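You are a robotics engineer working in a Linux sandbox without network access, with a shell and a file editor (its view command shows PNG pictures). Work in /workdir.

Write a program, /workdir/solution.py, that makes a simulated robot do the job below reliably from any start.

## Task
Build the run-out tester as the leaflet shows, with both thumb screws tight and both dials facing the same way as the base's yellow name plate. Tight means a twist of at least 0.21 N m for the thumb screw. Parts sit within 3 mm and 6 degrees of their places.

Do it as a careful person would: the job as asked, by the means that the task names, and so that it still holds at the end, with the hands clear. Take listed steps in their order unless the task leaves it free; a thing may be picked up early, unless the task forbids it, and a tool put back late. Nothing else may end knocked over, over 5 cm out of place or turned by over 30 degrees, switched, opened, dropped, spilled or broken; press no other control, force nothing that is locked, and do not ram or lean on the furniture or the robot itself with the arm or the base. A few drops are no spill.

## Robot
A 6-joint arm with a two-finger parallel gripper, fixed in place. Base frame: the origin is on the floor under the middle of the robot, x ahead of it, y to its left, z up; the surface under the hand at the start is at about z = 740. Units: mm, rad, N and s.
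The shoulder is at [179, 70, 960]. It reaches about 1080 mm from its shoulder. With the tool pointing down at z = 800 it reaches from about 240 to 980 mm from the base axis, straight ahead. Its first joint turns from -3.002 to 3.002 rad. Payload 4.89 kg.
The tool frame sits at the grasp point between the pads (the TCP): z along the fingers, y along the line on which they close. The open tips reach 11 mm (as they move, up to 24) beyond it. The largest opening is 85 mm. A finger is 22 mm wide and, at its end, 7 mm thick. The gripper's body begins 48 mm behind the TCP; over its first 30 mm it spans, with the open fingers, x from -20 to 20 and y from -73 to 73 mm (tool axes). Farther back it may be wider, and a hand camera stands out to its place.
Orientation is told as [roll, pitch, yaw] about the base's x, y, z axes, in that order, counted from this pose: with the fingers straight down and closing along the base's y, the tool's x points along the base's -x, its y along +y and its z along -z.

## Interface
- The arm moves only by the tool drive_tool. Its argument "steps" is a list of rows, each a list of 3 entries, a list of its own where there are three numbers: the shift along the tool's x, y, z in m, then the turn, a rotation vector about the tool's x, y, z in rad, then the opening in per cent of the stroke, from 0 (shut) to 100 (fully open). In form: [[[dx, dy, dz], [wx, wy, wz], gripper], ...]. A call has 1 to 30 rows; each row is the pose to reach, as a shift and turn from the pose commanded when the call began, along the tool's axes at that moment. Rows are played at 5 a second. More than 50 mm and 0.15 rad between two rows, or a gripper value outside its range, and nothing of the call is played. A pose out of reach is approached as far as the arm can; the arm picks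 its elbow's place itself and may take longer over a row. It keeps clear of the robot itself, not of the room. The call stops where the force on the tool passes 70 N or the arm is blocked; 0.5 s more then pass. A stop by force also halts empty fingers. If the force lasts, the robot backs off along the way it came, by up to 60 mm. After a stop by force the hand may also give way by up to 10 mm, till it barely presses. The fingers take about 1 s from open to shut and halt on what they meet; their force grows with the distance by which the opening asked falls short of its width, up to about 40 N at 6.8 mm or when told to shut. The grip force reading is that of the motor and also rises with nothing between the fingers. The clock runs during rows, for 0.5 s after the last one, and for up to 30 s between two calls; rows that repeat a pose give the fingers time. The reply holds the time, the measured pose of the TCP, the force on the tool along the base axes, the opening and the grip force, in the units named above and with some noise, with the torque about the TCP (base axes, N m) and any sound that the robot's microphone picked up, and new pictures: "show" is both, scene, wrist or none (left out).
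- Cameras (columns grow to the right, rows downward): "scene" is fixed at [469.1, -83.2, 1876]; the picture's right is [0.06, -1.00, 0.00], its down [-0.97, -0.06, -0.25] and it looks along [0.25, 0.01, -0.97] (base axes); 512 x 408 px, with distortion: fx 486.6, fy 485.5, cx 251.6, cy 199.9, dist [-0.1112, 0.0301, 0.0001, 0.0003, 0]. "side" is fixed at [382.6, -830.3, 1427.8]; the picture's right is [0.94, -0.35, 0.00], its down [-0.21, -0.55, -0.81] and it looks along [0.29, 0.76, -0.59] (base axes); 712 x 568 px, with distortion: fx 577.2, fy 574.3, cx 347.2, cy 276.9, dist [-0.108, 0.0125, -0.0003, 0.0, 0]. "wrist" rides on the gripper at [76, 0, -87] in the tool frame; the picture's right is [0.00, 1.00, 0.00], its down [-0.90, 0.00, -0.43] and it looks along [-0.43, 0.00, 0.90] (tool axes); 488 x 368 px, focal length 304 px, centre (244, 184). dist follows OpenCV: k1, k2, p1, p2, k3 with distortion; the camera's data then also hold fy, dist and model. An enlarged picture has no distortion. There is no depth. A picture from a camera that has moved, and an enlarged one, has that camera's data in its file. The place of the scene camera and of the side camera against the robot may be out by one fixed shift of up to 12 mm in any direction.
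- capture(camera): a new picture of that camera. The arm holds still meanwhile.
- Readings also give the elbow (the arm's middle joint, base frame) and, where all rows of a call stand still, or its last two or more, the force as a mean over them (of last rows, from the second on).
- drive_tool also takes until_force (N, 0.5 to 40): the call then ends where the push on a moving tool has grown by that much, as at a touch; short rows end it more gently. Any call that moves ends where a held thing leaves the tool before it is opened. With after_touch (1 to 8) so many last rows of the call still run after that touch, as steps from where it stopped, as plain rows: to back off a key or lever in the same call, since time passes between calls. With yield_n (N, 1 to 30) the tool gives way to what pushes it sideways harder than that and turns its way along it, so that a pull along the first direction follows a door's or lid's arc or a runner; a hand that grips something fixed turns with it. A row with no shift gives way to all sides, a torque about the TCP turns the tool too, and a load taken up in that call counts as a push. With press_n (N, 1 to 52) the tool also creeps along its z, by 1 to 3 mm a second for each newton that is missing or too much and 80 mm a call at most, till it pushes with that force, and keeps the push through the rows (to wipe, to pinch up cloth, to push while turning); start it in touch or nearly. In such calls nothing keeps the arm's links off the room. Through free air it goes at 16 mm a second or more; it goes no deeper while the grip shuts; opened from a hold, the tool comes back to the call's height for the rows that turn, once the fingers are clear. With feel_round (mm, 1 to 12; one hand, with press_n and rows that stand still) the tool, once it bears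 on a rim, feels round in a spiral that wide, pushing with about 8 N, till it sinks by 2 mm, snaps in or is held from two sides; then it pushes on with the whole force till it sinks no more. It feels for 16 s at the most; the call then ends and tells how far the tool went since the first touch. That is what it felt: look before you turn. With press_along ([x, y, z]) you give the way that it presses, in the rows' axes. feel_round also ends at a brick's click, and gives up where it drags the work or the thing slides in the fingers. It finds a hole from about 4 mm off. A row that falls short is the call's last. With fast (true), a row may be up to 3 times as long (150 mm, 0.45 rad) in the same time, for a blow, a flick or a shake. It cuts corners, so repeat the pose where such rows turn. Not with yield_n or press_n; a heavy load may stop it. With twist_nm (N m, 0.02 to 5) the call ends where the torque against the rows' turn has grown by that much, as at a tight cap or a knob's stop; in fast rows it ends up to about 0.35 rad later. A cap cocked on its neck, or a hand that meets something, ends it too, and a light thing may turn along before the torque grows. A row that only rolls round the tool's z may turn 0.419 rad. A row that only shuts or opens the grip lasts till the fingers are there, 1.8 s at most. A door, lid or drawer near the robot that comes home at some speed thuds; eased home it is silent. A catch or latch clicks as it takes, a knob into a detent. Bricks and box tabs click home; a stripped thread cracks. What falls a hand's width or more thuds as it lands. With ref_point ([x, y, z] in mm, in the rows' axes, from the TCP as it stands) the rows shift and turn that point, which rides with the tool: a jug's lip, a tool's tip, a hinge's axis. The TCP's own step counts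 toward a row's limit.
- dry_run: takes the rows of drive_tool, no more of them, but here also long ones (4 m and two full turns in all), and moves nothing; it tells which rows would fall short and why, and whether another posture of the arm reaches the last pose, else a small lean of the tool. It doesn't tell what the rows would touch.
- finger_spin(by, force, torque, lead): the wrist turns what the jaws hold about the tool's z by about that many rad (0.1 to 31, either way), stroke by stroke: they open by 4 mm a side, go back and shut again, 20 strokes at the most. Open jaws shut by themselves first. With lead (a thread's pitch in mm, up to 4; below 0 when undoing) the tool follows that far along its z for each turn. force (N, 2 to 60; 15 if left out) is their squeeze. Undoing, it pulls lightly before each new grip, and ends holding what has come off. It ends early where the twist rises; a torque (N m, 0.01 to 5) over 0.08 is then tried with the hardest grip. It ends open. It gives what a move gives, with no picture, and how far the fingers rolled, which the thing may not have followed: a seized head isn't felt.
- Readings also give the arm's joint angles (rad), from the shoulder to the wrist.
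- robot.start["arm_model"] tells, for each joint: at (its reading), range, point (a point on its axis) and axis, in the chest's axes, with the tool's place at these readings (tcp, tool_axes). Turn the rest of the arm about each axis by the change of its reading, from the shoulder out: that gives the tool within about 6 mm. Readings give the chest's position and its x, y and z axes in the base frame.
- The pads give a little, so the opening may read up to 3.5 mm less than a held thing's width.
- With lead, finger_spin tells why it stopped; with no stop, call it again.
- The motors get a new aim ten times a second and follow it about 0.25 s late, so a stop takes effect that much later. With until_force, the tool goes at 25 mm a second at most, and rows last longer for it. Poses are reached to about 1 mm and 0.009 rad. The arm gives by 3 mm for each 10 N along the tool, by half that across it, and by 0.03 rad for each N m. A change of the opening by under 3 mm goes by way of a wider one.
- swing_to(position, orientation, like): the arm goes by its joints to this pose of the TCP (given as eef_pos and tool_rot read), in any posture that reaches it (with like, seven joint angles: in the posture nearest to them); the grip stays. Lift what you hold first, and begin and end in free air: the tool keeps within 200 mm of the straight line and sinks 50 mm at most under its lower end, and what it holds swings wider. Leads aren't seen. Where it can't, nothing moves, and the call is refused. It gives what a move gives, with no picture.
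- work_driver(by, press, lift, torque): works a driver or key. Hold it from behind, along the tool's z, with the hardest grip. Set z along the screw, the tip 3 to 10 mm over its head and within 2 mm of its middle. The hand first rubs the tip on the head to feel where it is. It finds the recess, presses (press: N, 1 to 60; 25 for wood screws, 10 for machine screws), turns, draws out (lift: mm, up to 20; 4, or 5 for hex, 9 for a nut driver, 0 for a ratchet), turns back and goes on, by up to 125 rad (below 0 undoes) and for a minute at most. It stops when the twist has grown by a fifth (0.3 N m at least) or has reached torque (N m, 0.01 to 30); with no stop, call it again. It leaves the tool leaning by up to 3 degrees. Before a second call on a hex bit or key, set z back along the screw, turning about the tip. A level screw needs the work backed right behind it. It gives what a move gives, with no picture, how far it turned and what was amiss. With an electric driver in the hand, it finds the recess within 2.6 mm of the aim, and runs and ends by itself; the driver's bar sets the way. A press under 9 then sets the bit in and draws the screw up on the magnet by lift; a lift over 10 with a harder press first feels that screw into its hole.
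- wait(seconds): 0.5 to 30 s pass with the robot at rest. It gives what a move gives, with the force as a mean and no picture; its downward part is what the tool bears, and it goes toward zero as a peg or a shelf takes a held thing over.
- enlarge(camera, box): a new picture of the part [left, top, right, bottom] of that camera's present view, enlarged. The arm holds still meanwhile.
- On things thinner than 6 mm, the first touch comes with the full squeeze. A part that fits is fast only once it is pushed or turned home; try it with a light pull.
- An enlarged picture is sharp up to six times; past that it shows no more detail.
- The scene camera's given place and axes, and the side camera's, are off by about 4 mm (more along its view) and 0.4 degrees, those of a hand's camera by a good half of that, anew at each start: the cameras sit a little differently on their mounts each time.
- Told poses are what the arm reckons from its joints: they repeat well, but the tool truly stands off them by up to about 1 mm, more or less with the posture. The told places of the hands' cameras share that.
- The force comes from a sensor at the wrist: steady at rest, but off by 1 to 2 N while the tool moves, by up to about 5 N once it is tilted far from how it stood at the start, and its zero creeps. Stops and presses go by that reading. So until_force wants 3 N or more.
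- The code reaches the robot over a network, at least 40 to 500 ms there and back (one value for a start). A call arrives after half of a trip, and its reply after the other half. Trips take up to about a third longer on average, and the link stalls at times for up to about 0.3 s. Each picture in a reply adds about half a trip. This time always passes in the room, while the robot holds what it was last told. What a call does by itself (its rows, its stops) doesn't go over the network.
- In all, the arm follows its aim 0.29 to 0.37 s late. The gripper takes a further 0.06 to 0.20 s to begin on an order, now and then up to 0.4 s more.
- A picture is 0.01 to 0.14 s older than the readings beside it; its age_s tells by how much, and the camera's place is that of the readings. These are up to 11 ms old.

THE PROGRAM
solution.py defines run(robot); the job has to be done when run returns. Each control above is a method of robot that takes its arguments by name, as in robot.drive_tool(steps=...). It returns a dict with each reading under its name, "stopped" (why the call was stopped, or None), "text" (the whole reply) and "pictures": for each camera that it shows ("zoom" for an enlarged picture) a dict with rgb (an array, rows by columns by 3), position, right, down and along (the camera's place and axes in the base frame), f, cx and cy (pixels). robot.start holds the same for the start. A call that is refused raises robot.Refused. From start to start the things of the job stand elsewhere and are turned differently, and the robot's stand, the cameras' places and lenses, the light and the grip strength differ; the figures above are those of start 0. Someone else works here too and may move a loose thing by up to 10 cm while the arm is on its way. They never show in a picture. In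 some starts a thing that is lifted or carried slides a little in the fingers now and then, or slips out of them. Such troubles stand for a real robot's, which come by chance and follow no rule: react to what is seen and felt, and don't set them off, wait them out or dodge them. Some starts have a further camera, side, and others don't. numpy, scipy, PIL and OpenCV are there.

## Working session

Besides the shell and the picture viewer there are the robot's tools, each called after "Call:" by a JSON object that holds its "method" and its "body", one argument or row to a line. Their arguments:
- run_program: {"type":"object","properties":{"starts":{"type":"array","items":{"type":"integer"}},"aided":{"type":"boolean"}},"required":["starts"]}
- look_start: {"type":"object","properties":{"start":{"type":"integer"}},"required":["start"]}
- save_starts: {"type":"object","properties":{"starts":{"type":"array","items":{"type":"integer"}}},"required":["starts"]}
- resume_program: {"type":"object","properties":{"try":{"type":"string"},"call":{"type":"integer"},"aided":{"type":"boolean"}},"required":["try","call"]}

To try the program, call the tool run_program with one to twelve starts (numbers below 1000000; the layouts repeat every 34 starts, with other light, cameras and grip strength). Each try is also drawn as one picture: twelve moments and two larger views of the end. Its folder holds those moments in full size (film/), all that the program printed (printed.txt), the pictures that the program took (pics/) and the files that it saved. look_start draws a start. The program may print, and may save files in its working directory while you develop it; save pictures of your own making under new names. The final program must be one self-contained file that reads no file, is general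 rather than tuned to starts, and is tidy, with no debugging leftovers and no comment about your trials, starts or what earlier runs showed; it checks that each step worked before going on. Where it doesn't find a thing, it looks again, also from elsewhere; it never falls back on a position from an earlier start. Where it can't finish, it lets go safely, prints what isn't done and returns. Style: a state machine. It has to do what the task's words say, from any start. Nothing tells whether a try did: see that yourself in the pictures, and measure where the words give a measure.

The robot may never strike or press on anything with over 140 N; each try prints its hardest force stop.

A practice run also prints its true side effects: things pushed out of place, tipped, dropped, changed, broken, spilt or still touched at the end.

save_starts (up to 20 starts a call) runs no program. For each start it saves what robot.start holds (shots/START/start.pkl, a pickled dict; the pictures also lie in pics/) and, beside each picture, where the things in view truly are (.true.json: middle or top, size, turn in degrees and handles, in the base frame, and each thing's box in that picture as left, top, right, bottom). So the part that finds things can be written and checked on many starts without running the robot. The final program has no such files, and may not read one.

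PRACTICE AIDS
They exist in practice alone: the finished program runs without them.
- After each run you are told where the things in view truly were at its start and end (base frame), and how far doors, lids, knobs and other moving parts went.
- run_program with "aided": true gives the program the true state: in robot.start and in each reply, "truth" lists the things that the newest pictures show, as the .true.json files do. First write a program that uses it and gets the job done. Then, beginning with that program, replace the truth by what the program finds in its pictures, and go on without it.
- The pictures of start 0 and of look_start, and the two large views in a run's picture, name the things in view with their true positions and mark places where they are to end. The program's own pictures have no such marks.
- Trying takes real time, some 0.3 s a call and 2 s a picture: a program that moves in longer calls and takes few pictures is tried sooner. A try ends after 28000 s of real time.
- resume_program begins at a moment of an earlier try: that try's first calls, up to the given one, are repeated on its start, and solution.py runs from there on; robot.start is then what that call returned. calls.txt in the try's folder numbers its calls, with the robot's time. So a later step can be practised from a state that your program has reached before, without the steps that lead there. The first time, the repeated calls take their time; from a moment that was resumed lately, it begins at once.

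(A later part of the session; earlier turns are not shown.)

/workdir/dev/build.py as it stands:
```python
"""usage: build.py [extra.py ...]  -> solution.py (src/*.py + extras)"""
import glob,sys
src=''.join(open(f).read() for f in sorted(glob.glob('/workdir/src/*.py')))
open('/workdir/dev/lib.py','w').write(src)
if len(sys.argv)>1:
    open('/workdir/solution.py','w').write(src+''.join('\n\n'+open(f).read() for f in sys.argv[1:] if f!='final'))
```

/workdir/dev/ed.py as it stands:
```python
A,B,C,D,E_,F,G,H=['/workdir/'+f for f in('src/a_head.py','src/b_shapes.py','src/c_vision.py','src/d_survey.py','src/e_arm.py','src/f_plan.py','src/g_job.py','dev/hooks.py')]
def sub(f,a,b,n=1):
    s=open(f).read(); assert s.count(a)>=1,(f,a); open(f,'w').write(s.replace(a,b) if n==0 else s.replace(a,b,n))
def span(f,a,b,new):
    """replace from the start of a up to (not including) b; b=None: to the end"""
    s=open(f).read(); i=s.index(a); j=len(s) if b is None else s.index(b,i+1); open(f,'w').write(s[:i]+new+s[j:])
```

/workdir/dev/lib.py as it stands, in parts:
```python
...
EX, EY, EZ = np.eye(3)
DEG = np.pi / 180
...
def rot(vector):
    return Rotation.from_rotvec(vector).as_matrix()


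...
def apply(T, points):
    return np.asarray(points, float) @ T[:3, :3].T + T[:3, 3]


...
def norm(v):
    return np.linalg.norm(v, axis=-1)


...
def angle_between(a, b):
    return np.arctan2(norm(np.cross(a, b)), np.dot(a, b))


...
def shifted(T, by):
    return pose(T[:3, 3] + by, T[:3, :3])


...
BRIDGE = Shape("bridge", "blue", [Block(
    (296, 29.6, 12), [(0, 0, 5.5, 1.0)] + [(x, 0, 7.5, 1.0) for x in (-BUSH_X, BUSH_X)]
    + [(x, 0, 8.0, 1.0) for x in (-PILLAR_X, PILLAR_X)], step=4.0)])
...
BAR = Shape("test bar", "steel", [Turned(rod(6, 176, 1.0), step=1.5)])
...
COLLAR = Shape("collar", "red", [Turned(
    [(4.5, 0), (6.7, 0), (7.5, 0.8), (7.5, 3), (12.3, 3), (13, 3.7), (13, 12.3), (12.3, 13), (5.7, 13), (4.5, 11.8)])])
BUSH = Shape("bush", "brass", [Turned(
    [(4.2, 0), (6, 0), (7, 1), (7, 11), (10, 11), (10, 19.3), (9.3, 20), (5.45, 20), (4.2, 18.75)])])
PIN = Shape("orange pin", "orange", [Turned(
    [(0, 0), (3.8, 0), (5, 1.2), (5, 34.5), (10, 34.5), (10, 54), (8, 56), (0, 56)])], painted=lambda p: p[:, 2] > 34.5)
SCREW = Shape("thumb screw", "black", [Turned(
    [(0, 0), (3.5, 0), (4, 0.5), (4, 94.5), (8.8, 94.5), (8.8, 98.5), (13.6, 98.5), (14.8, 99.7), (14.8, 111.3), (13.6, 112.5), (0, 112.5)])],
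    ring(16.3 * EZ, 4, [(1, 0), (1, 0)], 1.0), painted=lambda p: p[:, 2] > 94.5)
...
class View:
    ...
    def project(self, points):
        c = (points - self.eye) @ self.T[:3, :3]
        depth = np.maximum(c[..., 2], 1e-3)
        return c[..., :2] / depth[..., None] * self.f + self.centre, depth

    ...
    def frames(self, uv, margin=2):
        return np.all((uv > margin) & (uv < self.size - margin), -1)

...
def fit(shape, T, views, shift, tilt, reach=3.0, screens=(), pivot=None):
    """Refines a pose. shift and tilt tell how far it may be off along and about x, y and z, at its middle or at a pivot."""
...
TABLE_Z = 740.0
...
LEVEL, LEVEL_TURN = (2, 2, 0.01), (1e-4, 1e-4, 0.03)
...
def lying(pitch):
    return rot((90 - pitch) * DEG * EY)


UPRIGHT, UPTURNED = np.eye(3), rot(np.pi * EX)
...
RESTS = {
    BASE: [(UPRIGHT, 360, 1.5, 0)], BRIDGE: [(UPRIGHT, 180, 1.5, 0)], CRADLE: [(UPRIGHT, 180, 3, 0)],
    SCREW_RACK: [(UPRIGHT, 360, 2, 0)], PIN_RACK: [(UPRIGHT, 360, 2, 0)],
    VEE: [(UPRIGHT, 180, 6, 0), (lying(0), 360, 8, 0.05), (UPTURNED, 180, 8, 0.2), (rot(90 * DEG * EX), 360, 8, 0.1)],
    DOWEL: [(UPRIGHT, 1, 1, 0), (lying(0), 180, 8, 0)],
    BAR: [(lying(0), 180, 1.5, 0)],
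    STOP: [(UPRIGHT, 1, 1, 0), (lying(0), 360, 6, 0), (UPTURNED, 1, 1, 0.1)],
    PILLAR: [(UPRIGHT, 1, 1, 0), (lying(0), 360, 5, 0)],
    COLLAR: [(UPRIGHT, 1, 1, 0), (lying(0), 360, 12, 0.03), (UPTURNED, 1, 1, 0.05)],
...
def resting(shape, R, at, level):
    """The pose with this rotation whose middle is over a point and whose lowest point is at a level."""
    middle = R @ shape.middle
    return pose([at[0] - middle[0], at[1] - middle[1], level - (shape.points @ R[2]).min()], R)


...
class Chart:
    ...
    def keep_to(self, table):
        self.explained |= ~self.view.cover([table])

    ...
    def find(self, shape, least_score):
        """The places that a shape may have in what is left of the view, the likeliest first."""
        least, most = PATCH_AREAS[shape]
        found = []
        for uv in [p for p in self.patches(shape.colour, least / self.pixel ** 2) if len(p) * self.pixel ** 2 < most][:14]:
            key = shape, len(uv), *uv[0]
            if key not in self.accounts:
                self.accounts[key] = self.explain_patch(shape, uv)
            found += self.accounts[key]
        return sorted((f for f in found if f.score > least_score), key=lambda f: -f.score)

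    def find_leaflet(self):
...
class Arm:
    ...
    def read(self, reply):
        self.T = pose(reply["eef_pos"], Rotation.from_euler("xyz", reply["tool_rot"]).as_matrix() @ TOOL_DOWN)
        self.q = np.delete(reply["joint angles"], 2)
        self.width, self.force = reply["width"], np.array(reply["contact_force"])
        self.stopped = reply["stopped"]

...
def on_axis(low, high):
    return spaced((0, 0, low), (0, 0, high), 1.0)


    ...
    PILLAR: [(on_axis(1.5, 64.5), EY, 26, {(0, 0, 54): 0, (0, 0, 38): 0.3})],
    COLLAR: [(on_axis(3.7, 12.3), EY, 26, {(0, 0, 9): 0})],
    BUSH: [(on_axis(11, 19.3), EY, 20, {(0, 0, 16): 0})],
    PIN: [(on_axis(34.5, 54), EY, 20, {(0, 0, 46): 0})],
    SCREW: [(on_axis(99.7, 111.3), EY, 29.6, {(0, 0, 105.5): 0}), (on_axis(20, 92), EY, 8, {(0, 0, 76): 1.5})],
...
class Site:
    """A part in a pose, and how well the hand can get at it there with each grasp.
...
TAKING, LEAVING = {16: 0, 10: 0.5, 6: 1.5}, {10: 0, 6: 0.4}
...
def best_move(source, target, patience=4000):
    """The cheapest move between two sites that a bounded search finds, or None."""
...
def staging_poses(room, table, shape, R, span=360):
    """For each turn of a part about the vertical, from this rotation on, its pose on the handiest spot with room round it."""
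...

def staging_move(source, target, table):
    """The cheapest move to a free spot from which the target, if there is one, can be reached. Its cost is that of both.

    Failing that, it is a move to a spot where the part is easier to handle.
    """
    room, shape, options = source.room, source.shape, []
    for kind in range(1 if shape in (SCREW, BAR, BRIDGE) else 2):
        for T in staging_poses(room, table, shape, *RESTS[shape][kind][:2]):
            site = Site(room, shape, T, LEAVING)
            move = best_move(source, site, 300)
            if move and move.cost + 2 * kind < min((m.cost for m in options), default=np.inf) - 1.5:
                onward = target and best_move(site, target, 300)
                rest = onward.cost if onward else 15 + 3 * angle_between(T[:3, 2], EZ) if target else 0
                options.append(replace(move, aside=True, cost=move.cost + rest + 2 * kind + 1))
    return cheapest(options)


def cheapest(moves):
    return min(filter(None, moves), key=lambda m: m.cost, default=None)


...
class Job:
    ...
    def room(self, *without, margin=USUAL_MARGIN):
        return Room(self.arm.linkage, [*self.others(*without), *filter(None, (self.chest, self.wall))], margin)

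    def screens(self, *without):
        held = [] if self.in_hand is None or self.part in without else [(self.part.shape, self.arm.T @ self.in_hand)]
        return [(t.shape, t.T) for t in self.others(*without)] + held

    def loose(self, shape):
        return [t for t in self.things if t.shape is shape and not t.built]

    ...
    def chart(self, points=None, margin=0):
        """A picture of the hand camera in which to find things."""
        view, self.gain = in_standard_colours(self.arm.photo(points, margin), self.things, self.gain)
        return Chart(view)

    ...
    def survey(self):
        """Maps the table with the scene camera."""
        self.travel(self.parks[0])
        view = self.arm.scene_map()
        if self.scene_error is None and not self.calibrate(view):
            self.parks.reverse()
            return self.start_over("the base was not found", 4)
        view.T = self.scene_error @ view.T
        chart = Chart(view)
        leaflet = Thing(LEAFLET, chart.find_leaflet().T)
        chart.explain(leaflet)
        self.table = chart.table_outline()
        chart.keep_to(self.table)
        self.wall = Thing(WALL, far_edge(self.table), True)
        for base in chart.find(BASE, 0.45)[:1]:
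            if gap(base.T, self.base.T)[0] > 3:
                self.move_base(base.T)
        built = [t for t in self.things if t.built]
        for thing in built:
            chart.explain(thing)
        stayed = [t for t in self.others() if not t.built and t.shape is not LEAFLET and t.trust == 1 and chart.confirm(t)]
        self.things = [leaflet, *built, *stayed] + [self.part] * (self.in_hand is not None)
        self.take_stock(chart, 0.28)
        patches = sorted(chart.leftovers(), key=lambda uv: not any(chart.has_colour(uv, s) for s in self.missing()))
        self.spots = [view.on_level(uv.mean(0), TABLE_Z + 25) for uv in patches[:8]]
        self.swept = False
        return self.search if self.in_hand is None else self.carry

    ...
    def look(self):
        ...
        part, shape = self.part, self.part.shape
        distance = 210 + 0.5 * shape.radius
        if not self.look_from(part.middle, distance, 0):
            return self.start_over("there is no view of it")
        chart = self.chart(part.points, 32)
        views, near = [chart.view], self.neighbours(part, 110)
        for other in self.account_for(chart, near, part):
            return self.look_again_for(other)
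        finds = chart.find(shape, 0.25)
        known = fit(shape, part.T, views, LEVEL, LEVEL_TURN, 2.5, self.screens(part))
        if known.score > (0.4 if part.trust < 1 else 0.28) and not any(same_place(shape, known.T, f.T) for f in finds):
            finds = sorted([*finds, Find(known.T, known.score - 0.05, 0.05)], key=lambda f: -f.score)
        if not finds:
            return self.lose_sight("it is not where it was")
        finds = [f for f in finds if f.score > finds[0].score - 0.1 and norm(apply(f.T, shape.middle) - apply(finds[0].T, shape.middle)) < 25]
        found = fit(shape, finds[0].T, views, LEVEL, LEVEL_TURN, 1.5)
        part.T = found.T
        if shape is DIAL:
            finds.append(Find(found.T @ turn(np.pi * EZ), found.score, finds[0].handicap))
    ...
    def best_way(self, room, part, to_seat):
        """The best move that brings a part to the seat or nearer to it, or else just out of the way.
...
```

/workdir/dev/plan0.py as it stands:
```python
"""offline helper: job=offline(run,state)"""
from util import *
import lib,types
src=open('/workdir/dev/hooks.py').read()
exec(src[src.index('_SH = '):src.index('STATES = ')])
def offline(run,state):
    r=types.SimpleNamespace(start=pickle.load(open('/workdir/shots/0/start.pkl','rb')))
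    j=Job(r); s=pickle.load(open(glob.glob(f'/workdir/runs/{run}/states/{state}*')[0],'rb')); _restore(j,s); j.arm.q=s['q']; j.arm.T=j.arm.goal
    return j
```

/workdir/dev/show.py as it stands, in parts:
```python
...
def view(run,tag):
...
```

View /tmp/a.png

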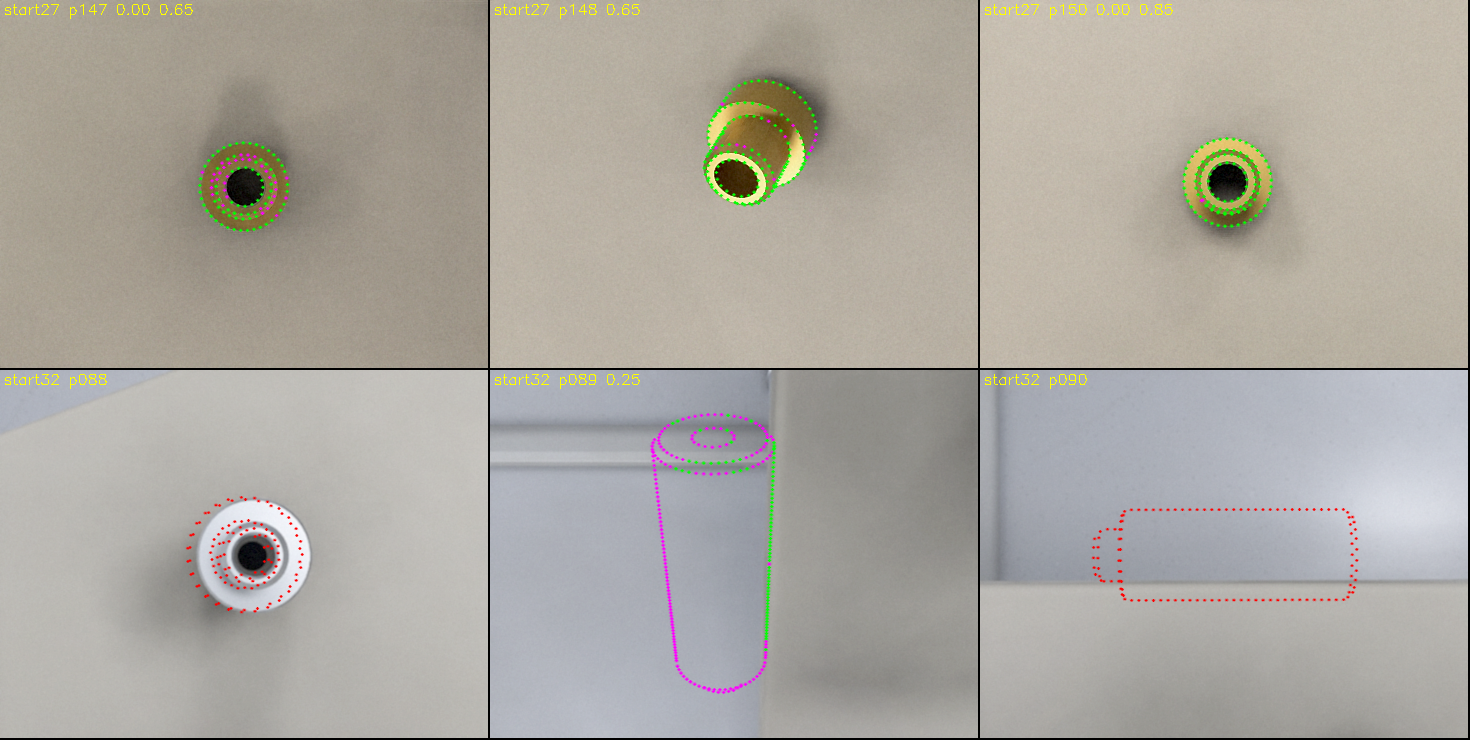

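```bash
cd /workdir/dev; cat > t38.py <<'E'
"""chains of moves for every rest of every part"""
from show import *
from plan0 import offline
run=sys.argv[1]; only=sys.argv[2:]
L=open(f'/workdir/runs/{run}/log.txt').read().split('\n')
for k in ('0:dowel','4:vee','6:end','7:test','8:pillar','11:collar','13:thumb','15:orange','16:bush'):
    if only and k.split(':')[0] not in only: continue
    c=[int(l.split()[-3]) for l in L if l.startswith('== look '+k)][0]
    j=offline(run,'%04d_look'%c); p=j.part; sh=j.seat.shape
    if p.shape is not sh: p=j.part=j.loose(sh)[0]
    at=next(staging_poses(j.room(p),j.table,sh,RESTS[sh][0][0],1)); at=apply(at,sh.middle)
    for kind,(R,span,_,_) in enumerate(RESTS[sh]):
        res=[]
        for a in (0,100,200,290)[:1 if span==1 else 4]:
            p.T=resting(sh,rot(a*DEG*EZ)@R,at,TABLE_Z); out=[]
            for i in range(5):
                m=j.best_way(j.room(p),p,True)
                out.append('NONE' if not m else '%.0f%s'%(m.cost,'a'*m.aside))
                if not m or not m.aside: break
                p.T=m.target
            else: out.append('LOOP')
            res.append('>'.join(out))
        print(run[4:],sh.name,kind,'z%.1f'%R[2,2],res,flush=True)
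E
(python3 t38.py 022_start27 > /tmp/o1.txt 2>&1 &  python3 t38.py 022_start29 > /tmp/o2.txt 2>&1; wait); cat /tmp/o1.txt /tmp/o2.txt | cut -c1-200
```

```text
start27 dowel 0 z1.0 ['2']
start27 dowel 1 z0.0 ['9', '9', '9', '9']
start27 vee block 0 z1.0 ['0', '0', '0', '0']
start27 vee block 1 z0.0 ['2', '2', '3', '2']
start27 vee block 2 z-1.0 ['9a>2', '9a>2', '9a>2', '9a>2']
start27 vee block 3 z0.0 ['2', '2', '2', '2']
start27 end stop 0 z1.0 ['0']
start27 end stop 1 z0.0 ['5', '5', '6', '5']
start27 end stop 2 z-1.0 ['13a>5']
start27 test bar 0 z0.0 ['2', '2', '2', '2']
start27 pillar 0 z1.0 ['0']
start27 pillar 1 z0.0 ['2', '2', '4', '2']
start27 collar 0 z1.0 ['3']
start27 collar 1 z0.0 ['8', '7', '8', '8']
start27 collar 2 z-1.0 ['NONE']
start27 thumb screw 0 z0.1 ['2', '2', '2', '2']
start27 thumb screw 1 z-1.0 ['7a>2']
start27 orange pin 0 z1.0 ['1']
start27 orange pin 1 z0.1 ['3', '4', '4', '3']
start27 orange pin 2 z0.0 ['5', '6', '5', '5']
start27 orange pin 3 z-1.0 ['NONE']
start27 bush 0 z1.0 ['4']
start27 bush 1 z0.0 ['8a>4', '9a>4', '8a>4', '8a>4']
start27 bush 2 z0.3 ['7a>4', '7a>4', '7a>4', '7a>4']
start27 bush 3 z-1.0 ['NONE']
start29 dowel 0 z1.0 ['2']
start29 dowel 1 z0.0 ['9', '9', '9', '9']
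start29 vee block 0 z1.0 ['0', '0', '0', '0']
start29 vee block 1 z0.0 ['3', '3', '3', '3']
start29 vee block 2 z-1.0 ['9a>3', '9a>3', '9a>3', '9a>3']
start29 vee block 3 z0.0 ['2', '2', '2', '2']
start29 end stop 0 z1.0 ['0']
start29 end stop 1 z0.0 ['5', '5', '7', '5']
start29 end stop 2 z-1.0 ['14a>5']
start29 test bar 0 z0.0 ['2', '2', '2', '2']
start29 pillar 0 z1.0 ['0']
start29 pillar 1 z0.0 ['3', '3', '4', '3']
start29 collar 0 z1.0 ['3']
start29 collar 1 z0.0 ['8', '8', '7', '8']
start29 collar 2 z-1.0 ['NONE']
start29 thumb screw 0 z0.1 ['2', '2', '5', '2']
start29 thumb screw 1 z-1.0 ['7a>2']
start29 orange pin 0 z1.0 ['1']
start29 orange pin 1 z0.1 ['3', '3', '4', '3']
start29 orange pin 2 z0.0 ['6', '5', '6', '6']
start29 orange pin 3 z-1.0 ['NONE']
start29 bush 0 z1.0 ['4']
start29 bush 1 z0.0 ['9a>4', '8a>4', '9a>4', '9a>4']
start29 bush 2 z0.3 ['7a>4', '7a>4', '7a>4', '7a>4']
start29 bush 3 z-1.0 ['NONE']
```

```bash
cd /workdir/dev; cat > e1.py <<'E'
from ed import *
sub(F,"    COLLAR: [(on_axis(3.7, 12.3), EY, 26, {(0, 0, 9): 0})],","    COLLAR: [(on_axis(3.7, 12.3), EY, 26, {(0, 0, 9): 0, (0, 0, 6.5): 0.5, (0, 0, 4): 1})],")
sub(F,"    BUSH: [(on_axis(11, 19.3), EY, 20, {(0, 0, 16): 0})],","    BUSH: [(on_axis(11, 19.3), EY, 20, {(0, 0, 16): 0, (0, 0, 12): 1}), (on_axis(1, 11), EY, 14, {(0, 0, 5): 1, (0, 0, 2): 1})],")
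sub(F,"    PIN: [(on_axis(34.5, 54), EY, 20, {(0, 0, 46): 0})],","    PIN: [(on_axis(34.5, 54), EY, 20, {(0, 0, 46): 0, (0, 0, 39): 0.5})],")
sub(D,"PILLAR: [(UPRIGHT, 1, 1, 0), (lying(0), 360, 5, 0)],","PILLAR: [(UPRIGHT, 1, 1, 0), (lying(0), 360, 5, 0), (UPTURNED, 1, 1, 0.1)],")
E
python3 e1.py; cd ..; python3 dev/build.py; cd dev; (python3 t38.py 022_start27 8 11 15 16 > /tmp/o1.txt 2>&1 &  python3 t38.py 022_start29 8 11 15 16 > /tmp/o2.txt 2>&1; wait); cat /tmp/o1.txt /tmp/o2.txt | cut -c1-200
```

```text
start27 pillar 0 z1.0 ['0']
start27 pillar 1 z0.0 ['2', '2', '4', '2']
start27 pillar 2 z-1.0 ['8a>2']
start27 collar 0 z1.0 ['3']
start27 collar 1 z0.0 ['8', '7', '8', '8']
start27 collar 2 z-1.0 ['17a>8']
start27 orange pin 0 z1.0 ['1']
start27 orange pin 1 z0.1 ['3', '4', '4', '3']
start27 orange pin 2 z0.0 ['5', '6', '5', '5']
start27 orange pin 3 z-1.0 ['12a>3']
start27 bush 0 z1.0 ['4']
start27 bush 1 z0.0 ['8a>4', '9a>4', '8a>4', '8a>4']
start27 bush 2 z0.3 ['7a>4', '7a>4', '7a>4', '7a>4']
start27 bush 3 z-1.0 ['NONE']
start29 pillar 0 z1.0 ['0']
start29 pillar 1 z0.0 ['3', '3', '4', '3']
start29 pillar 2 z-1.0 ['8a>3']
start29 collar 0 z1.0 ['3']
start29 collar 1 z0.0 ['8', '8', '7', '8']
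start29 collar 2 z-1.0 ['17a>8']
start29 orange pin 0 z1.0 ['1']
start29 orange pin 1 z0.1 ['3', '3', '4', '3']
start29 orange pin 2 z0.0 ['6', '5', '6', '6']
start29 orange pin 3 z-1.0 ['12a>3']
start29 bush 0 z1.0 ['4']
start29 bush 1 z0.0 ['9a>4', '8a>4', '9a>4', '9a>4']
start29 bush 2 z0.3 ['7a>4', '7a>4', '7a>4', '7a>4']
start29 bush 3 z-1.0 ['NONE']
```

```bash
cd /workdir/dev; cat > e1.py <<'E'
from ed import *
span(F,'def staging_move(','def cheapest(','''def staging_move(source, target, table):
    """The cheapest move to a free spot from which the target, if there is one, can be reached. Its cost is that of both.

    Failing that, it is a move to a spot where the part is easier to handle. If the fingers
    leave no other way, they let go of it a little above the table.
    """
    room, shape, options = source.room, source.shape, []
    for drop, kind in product((0, 6), range(1 if shape in (SCREW, BAR, BRIDGE) else 2)):
        if options and drop:
            break
        for T in staging_poses(room, table, shape, *RESTS[shape][kind][:2]):
            move = best_move(source, Site(room, shape, shifted(T, drop * EZ), LEAVING), 300)
            if move and move.cost + 2 * kind < min((m.cost for m in options), default=np.inf) - 1.5:
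                onward = target and best_move(Site(room, shape, T, LEAVING), target, 300)
                rest = onward.cost if onward else 15 + 3 * angle_between(T[:3, 2], EZ) if target else 0
                options.append(replace(move, aside=True, cost=move.cost + rest + 2 * kind + 1))
    return cheapest(options)


''')
# look: stay with a part that shows where it is known to be
sub(G,'''        finds = chart.find(shape, 0.25)
        known = fit(shape, part.T, views, LEVEL, LEVEL_TURN, 2.5, self.screens(part))
''','''        chart.keep_to(self.table)
        known = fit(shape, part.T, views, LEVEL, LEVEL_TURN, 2.5, self.screens(part))
        finds = [f for f in chart.find(shape, 0.25) if known.score < 0.5 or norm(apply(f.T, shape.middle) - part.middle) < 25]
''')
sub(D,'''        return sorted((f for f in found if f.score > least_score), key=lambda f: -f.score)
''','''        framed = [f for f in found if self.view.frames(self.view.project(apply(f.T, shape.points))[0]).mean() > 0.5]
        return sorted((f for f in framed if f.score > least_score), key=lambda f: -f.score)
''')
E
python3 e1.py; cd ..; python3 dev/build.py; cd dev; sed -i 's/p.T=m.target/p.T=resting(sh,m.target[:3,:3],apply(m.target,sh.middle),TABLE_Z); out[-1]+="(w%d t%.0f)"%(m.width,angle_between(m.take.T[:3,2],-EZ)\/DEG)/' t38.py; (python3 t38.py 022_start27 11 16 > /tmp/o1.txt 2>&1 &  python3 t38.py 022_start29 11 16 > /tmp/o2.txt 2>&1; wait); cat /tmp/o1.txt /tmp/o2.txt | cut -c1-200; cat t12.py
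```

```text
start27 collar 0 z1.0 ['3']
start27 collar 1 z0.0 ['8', '7', '8', '8']
start27 collar 2 z-1.0 ['17a(w26 t60)>8']
start27 bush 0 z1.0 ['4']
start27 bush 1 z0.0 ['8a(w20 t60)>4', '9a(w20 t37)>4', '8a(w20 t60)>4', '8a(w20 t60)>4']
start27 bush 2 z0.3 ['7a(w20 t14)>4', '7a(w20 t14)>4', '7a(w20 t14)>4', '7a(w20 t14)>4']
start27 bush 3 z-1.0 ['27a(w14 t45)>9a(w20 t37)>4']
start29 collar 0 z1.0 ['3']
start29 collar 1 z0.0 ['8', '8', '7', '8']
start29 collar 2 z-1.0 ['17a(w26 t60)>8']
start29 bush 0 z1.0 ['4']
start29 bush 1 z0.0 ['9a(w20 t45)>4', '8a(w20 t60)>4', '9a(w20 t37)>4', '9a(w20 t52)>4']
start29 bush 2 z0.3 ['7a(w20 t36)>4', '7a(w20 t14)>4', '7a(w20 t14)>4', '7a(w20 t14)>4']
start29 bush 3 z-1.0 ['27a(w14 t45)>9a(w20 t37)>4']
"""replay look states offline: t12.py RUN... [filter]"""
from plan0 import *
from show import view
import re, multiprocessing as mp
NAMES={'dowel':'steel dowel','end stop':'brass end stop','vee block':'vee block','test bar':'test bar','pillar':'bridge pillar','bridge':'tester bridge','collar':'clamp collar','bush':'brass stem bush'}
def cases(run):
    out=[];cur=None
    for l in open(f'/workdir/runs/{run}/log.txt'):
        if l.startswith('=='):
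            cur=None
            if l.startswith('== look'): cur=[run,'%04d_look'%int(l.split('call')[1].split()[0]),[]]; out.append(cur)
        elif cur and 'photo p' in l: cur[2].append(l.split()[1])
    return [c for c in out if c[2]]
def one(c):
    run,state,tags=c; j=offline(run,state); j.misses=[]; j.phantoms=[]; j.obstacles=lambda:[]; todo=list(tags); p=j.part; t0=time.time()
    j.look_from=lambda *a:bool(todo); j.arm.photo=lambda *a:view(run,todo.pop(0)); j.setback=lambda *a:None
    old=view(run,tags[0]).d
    nxt=j.look(); tr=[t for t in pickle.load(open(f'/workdir/runs/{run}/truth.pkl','rb')) if t['name']==NAMES.get(p.shape.name)]
    s='%s %s %-11s %s z %s %s %.0fs'%(run[4:],tags,p.shape.name,p.middle,p.T[:3,2],nxt.__name__,time.time()-t0); bad=nxt.__name__!='plan'
    if tr:
        t=min(tr,key=lambda t:norm(t['centre']-p.middle)); e=p.middle-t['centre']; s+=' err %s tilt %s'%(e,t['tilt']); bad|=norm(e[:2])>2 or abs(e[2])>1.5
    else:
        f=f'/workdir/runs/{run}/pose%02d.pkl'%j.seats.index(j.seat)
        if os.path.exists(f): T=pickle.load(open(f,'rb'))[1]; e=p.middle-apply(T,p.shape.middle); s+=' vs old %s'%e; bad|=norm(e)>1
    ims=[overlay(view(run,t),[(p.shape,p.T)],1,pad=20,label=run[9:]+t) for t in tags]
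    return s,bad,len(tags)>1,ims
if __name__=='__main__':
    cs=[c for r in sys.argv[1:] if 'start' in r for c in cases(r) if len(c[2])>1 or 'all' in sys.argv]
    R=mp.Pool(2).map(one,cs,1); print(len(R),'cases')
    for s,bad,two,_ in R:
        if bad or 'v' in sys.argv: print('BAD' if bad else '   ',s)
    sheet(sum([r[3] for r in R if r[1] or 'v' in sys.argv],[]) or [np.zeros((9,9,3),np.uint8)],'/tmp/a.png')
```

```bash
cd /workdir; ls; ls runs | tail -30; wc -l src/*.py; cat /tmp/cfg.py; cat dev/hooks.py
```

```text
dev
pics
runs
shots
solution.py
src
start0
016_start15
016_start16
016_start18
016_start5
016_start9
017_start13
017_start9
018_start0
018_start12
018_start14
018_start3
018_start7
018_start8
018_start9
019_start0
020_start20
020_start21
020_start22
020_start23
020_start24
020_start25
020_start26
021_start21
022_start27
022_start28
022_start29
022_start30
022_start31
022_start32
022_start33
   100 src/a_head.py
   226 src/b_shapes.py
   184 src/c_vision.py
   454 src/d_survey.py
   180 src/e_arm.py
   400 src/f_plan.py
   788 src/g_job.py
  2332 total
STOP_AT=lambda job,name: _N['calls']>950 or _tm.time()-_N['t0']>5400
# ======================= development instrumentation (not part of the final program)
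import pickle as _pk, time as _tm, os as _os, traceback as _tb, sys as _sys
np.set_printoptions(precision=2, suppress=True, linewidth=200)
_log = None; _N = dict(calls=0, photo=0, t0=_tm.time()); _JOB = [None]
def LOG(*a):
    global _log
    if _log is None: _log = open('log.txt', 'w')
    _log.write(' '.join(('%.2f' % x) if isinstance(x, (float, np.floating)) else str(x) for x in a) + '\n'); _log.flush()
_STD = ('time_s', 'eef_pos', 'tool_rot', 'contact_force', 'ft_torque', 'width', 'gripper_force', 'joint angles', 'elbow', 'chest position', 'chest axes')
class _Proxy:
    def __init__(s, r): s.r = r; s.start = r.start; s.truth = None
    def __getattr__(s, name):
        if name == 'Refused': return s.r.Refused
        def call(**k):
            _N['calls'] += 1
            r = getattr(s.r, name)(**k)
            if r.get('truth'): s.truth = r['truth']
            if 'eef_pos' in r:
                extra = [l for l in r['text'].split('\n') if l.split(':')[0] not in _STD and l.strip() and not l.startswith(('mean force','joints allow','hardest press','stops so far','stopped in'))]
                LOG('   #%d' % _N['calls'], name[:5], len(k.get('steps', [])), {a: b for a, b in k.items() if a not in ('steps', 'press_along')} or '', 't%.0f' % r['time_s'], r['eef_pos'], 'F', r['contact_force'], *(['T', r['ft_torque']] if name != 'drive_tool' else []), 'w', r['width'], (r['stopped'] or '').replace('the force on the tool changed by as much as was asked; the commanded pose now lies on the row\'s line, as far along as the tool got','TOUCH'), extra or '')
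            return r
        return call
_fit = fit
_items = []
def fit(shape, T, views, *a, **k):
    f = _fit(shape, T, views, *a, **k)
    who = _sys._getframe(1).f_code.co_name
    if who == 'measure_mate': who = 'aim'
    if who == '<genexpr>' and shape is BASE and _sys._getframe(2).f_code.co_name == 'follow_base': who = 'carry'
    if who == 'look' and shape is not _JOB[0].part.shape: who = 'nb'
    if who == 'account_for': who = 'nb'
    if who not in ('explain_patch', '<genexpr>', '<listcomp>', 'likeliest_pose', 'fit_propped'):
        LOG('   fit', who, shape.name, 'score', f.score, 'n', f.samples, 'moved', apply(f.T, shape.middle) - apply(T, shape.middle), 'rot', rotvec(f.T[:3, :3] @ T[:3, :3].T) / DEG, 'at', apply(f.T, shape.middle))
        _items.append((shape.name, f.T, f.score, [(getattr(v, 'tag', None) or _TAG.get(id(v.rgb)), v.T) for v in views], who))
    return f
_TAG = {}; _KEEP = []
_photo = Arm.photo
def _photo2(self, *a, **k):
    v = _photo(self, *a, **k); _N['photo'] += 1; v.tag = 'p%03d' % _N['photo']; _TAG[id(v.rgb)] = v.tag; _KEEP[:] = _KEEP[-8:] + [v.rgb]
    _os.makedirs('views', exist_ok=True)
    cv2.imwrite('views/%s.png' % v.tag, v.rgb[..., ::-1])
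    j = _JOB[0]
    _pk.dump(dict(T=v.T, f=v.f, centre=v.centre, tool=self.T, width=self.width, opening=self.opening, in_hand=j.in_hand, gain=j.gain, things=[(t.shape.name, t.T, t.built, t is j.part) for t in j.things], truth=self.robot.truth), open('views/%s.pkl' % v.tag, 'wb'))
    LOG('   photo', v.tag, '#%d' % _N['calls'], 'f', round(v.f)); return v
Arm.photo = _photo2
_isc = in_standard_colours
def in_standard_colours(view, *a):
    v, g = _isc(view, *a); v.tag = getattr(view, 'tag', None); return v, g
_map = Arm.scene_map
def _map2(self):
    v = _map(self); _N['photo'] += 1; v.tag = 'p%03d' % _N['photo']; _os.makedirs('views', exist_ok=True)
    cv2.imwrite('views/%s.png' % v.tag, np.clip(v.rgb[..., ::-1], 0, 255).astype(np.uint8))
    _pk.dump(dict(T=v.T, f=v.f, centre=v.centre, truth=self.robot.truth, scene=True, error=_JOB[0].scene_error), open('views/%s.pkl' % v.tag, 'wb')); LOG('   map', v.tag); return v
Arm.scene_map = _map2
_find = Chart.find
def _find2(self, shape, *a):
    fs = _find(self, shape, *a)
    for f in fs[:_sys._getframe(1).f_code.co_name == 'look']: LOG('   find', shape.name, f.score, apply(f.T, shape.middle), 'z', f.T[:3, 2], 'next', [('%.2f' % g.score, '%.1f' % g.T[2, 2]) for g in fs[1:3]])
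    return fs
Chart.find = _find2
_lk = likeliest_pose
def likeliest_pose(shape, finds, charts, others):
    _pk.dump((shape.name, [(f.T, f.score, f.handicap) for f in finds], [c.view.tag for c in charts], [(t.shape.name, t.T) for t in others]), open('likely%03d.pkl' % _N['photo'], 'wb'))
    f = _lk(shape, finds, charts, others); LOG('   likeliest', f.score, apply(f.T, shape.middle), 'z', f.T[:3, 2])
    _items.append((shape.name, f.T, f.score, [(c.view.tag, c.view.T) for c in charts], 'final')); return f
_prop = fit_propped
def fit_propped(shape, uv, charts, screens):
    _pk.dump((shape.name, uv, [c.view.tag for c in charts], [(t.shape.name, t.T) for t in _JOB[0].things]), open('propped%03d_%s.pkl' % (_N['photo'], shape.name[-3:]), 'wb'))
    t = _tm.time(); f = _prop(shape, uv, charts, screens); LOG('   propped', shape.name, f.score, apply(f.T, shape.middle), 'z', f.T[:3, 2], '%.0f s' % (_tm.time() - t))
    _items.append((shape.name, f.T, f.score, [(c.view.tag, c.view.T) for c in charts], 'propped')); return f
_fis = Job.find_in_seat
def _fis2(self, views, play):
    f = _fis(self, views, play); shape = self.seat.shape; T = self.seat_pose(self.seat)
    LOG('   fit check', shape.name, 'score', f.score, 'n', f.samples, 'moved', apply(f.T, shape.middle) - apply(T, shape.middle), 'rot', rotvec(f.T[:3, :3] @ T[:3, :3].T) / DEG, 'at', apply(f.T, shape.middle))
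    _items.append((shape.name, f.T, f.score, [(v.tag, v.T) for v in views], 'check')); return f
Job.find_in_seat = _fis2
_stock = Job.take_stock
def _stock2(self, chart, least):
    n = list(self.things); _stock(self, chart, least)
    new = [t for t in self.things if t not in n]
    if new or self.missing(): LOG('   stock', '; '.join('%s %.2f %s' % (t.shape.name.split()[-1], t.trust, np.rint(t.middle).astype(int)) for t in new), 'MISSING' if self.missing() else '', *[s.name for s in self.missing()])
Job.take_stock = _stock2
def _wrap(name):
    f = getattr(Job, name)
    def g(self):
        _JOB[0] = self
        LOG('==', name, self.seat and '%d:%s' % (self.seats.index(self.seat), self.seat.shape.name), self.part and self.part.shape.name, 'aside' if self.waiting else '', 'call', _N['calls'], 'real %.0f' % (_tm.time() - _N['t0']))
        _os.makedirs('states', exist_ok=True)
        if name in ('choose', 'insert', 'tighten', 'look'): _pk.dump(_dump(self), open('states/%04d_%s.pkl' % (_N['calls'], name), 'wb'))
        if STOP_AT(self, name): return None
        try: nxt = f(self)
        finally: _pk.dump(_items, open('fits.pkl', 'wb'))
        if name == 'plan' and self.move:
            m = self.move; LOG('   move cost', m.cost, 'w', m.width, 'open', m.take.opening, 'take', m.take.cost, 'tilt %.0f' % (angle_between(m.take.T[:3, 2], -EZ) / DEG), 'G', grasps_of(self.part.shape)[0][m.grasp][:3, 2:].T.ravel(), 'aside' if m.aside else '', 'twist %.0f' % (m.twist / DEG) if m.twist else '')
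        return nxt
    g.__name__ = name; setattr(Job, name, g)
_SH = {s.name: s for s in [*STOCK, LEAFLET]}
def _dump(j):
    ix = lambda t: j.things.index(t) if t in j.things else None
    d = {k: v for k, v in j.__dict__.items() if not callable(v) and k not in ('arm', 'seats', 'things', 'base', 'seat', 'part', 'phantoms', 'waiting', 'move', 'leave', 'uncovered', 'spots', 'chest', 'wall')}
    flat = lambda o: o and {k: (flat(v) if isinstance(v, Stance) else v) for k, v in o.__dict__.items()}
    return dict(d=d, things=[dict(t.__dict__, shape=t.shape.name) for t in j.things], base=ix(j.base), part=ix(j.part), seat=j.seat and j.seats.index(j.seat), seats=[ix(s.part) for s in j.seats],
                move=flat(j.move), leave=flat(getattr(j, 'leave', None)), arm={k: getattr(j.arm, k) for k in ('goal', 'opening', 'in_step', 'mount')}, lens=(j.arm.lens.rgb.shape, j.arm.lens.f, j.arm.lens.centre), q=j.arm.q)
def _restore(j, s):
    j.__dict__.update(s['d']); j.waiting = []; j.things = [Thing(**dict(t, shape=_SH[t['shape']])) for t in s['things']]
    at = lambda i: None if i is None else j.things[i]
    j.base, j.part, j.seat = at(s['base']), at(s['part']), None if s['seat'] is None else j.seats[s['seat']]
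    for seat, i in zip(j.seats, s['seats']): seat.part = at(i)
    j.move = s['move'] and Move(**dict({'source': None, **s['move']}, take=Stance(**s['move']['take']))); j.leave = s['leave'] and Stance(**s['leave'])
    j.wall = Thing(WALL, far_edge(j.table), True)
    j.arm.__dict__.update(s['arm']); j.arm.lens = View(np.zeros(s['lens'][0], np.uint8), np.eye(4), *s['lens'][1:])
STATES = [n for n in ('survey', 'sweep', 'choose', 'look', 'plan', 'pick', 'carry', 'aim', 'put_down', 'insert', 'check', 'tighten', 'finish', 'inspect', 'search', 'scan_', 'give_up', 'nudge', 'set_aside', 'slide_bar', 'peek') if hasattr(Job, n)]
for _n in STATES: _wrap(_n)
_sb = Job.setback
def _sb2(self, what, w=1): LOG('!! setback', what); return _sb(self, what, w)
Job.setback = _sb2
STOP_AT = lambda job, name: False
RESUME = None
_run = run
def run(robot):
    try:
        if not RESUME: return _run(_Proxy(robot))
        first = _pk.load(open('/workdir/shots/0/start.pkl', 'rb')); p = _Proxy(robot); p.start = dict(first, **{k: v for k, v in robot.start.items() if k != 'pictures'})
        job = Job(p); _restore(job, _pk.load(open(RESUME, 'rb'))); state = getattr(job, RESUME[:-4].split('/')[-1][5:]); _N['calls'] = int(RESUME.split('/')[-1][:4])
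        job.seat.setbacks = 0; job.arm.read(p.wait(seconds=0.5))
        while state: state = state()
    except Exception:
        LOG(_tb.format_exc()); print(_tb.format_exc()[-600:])
```

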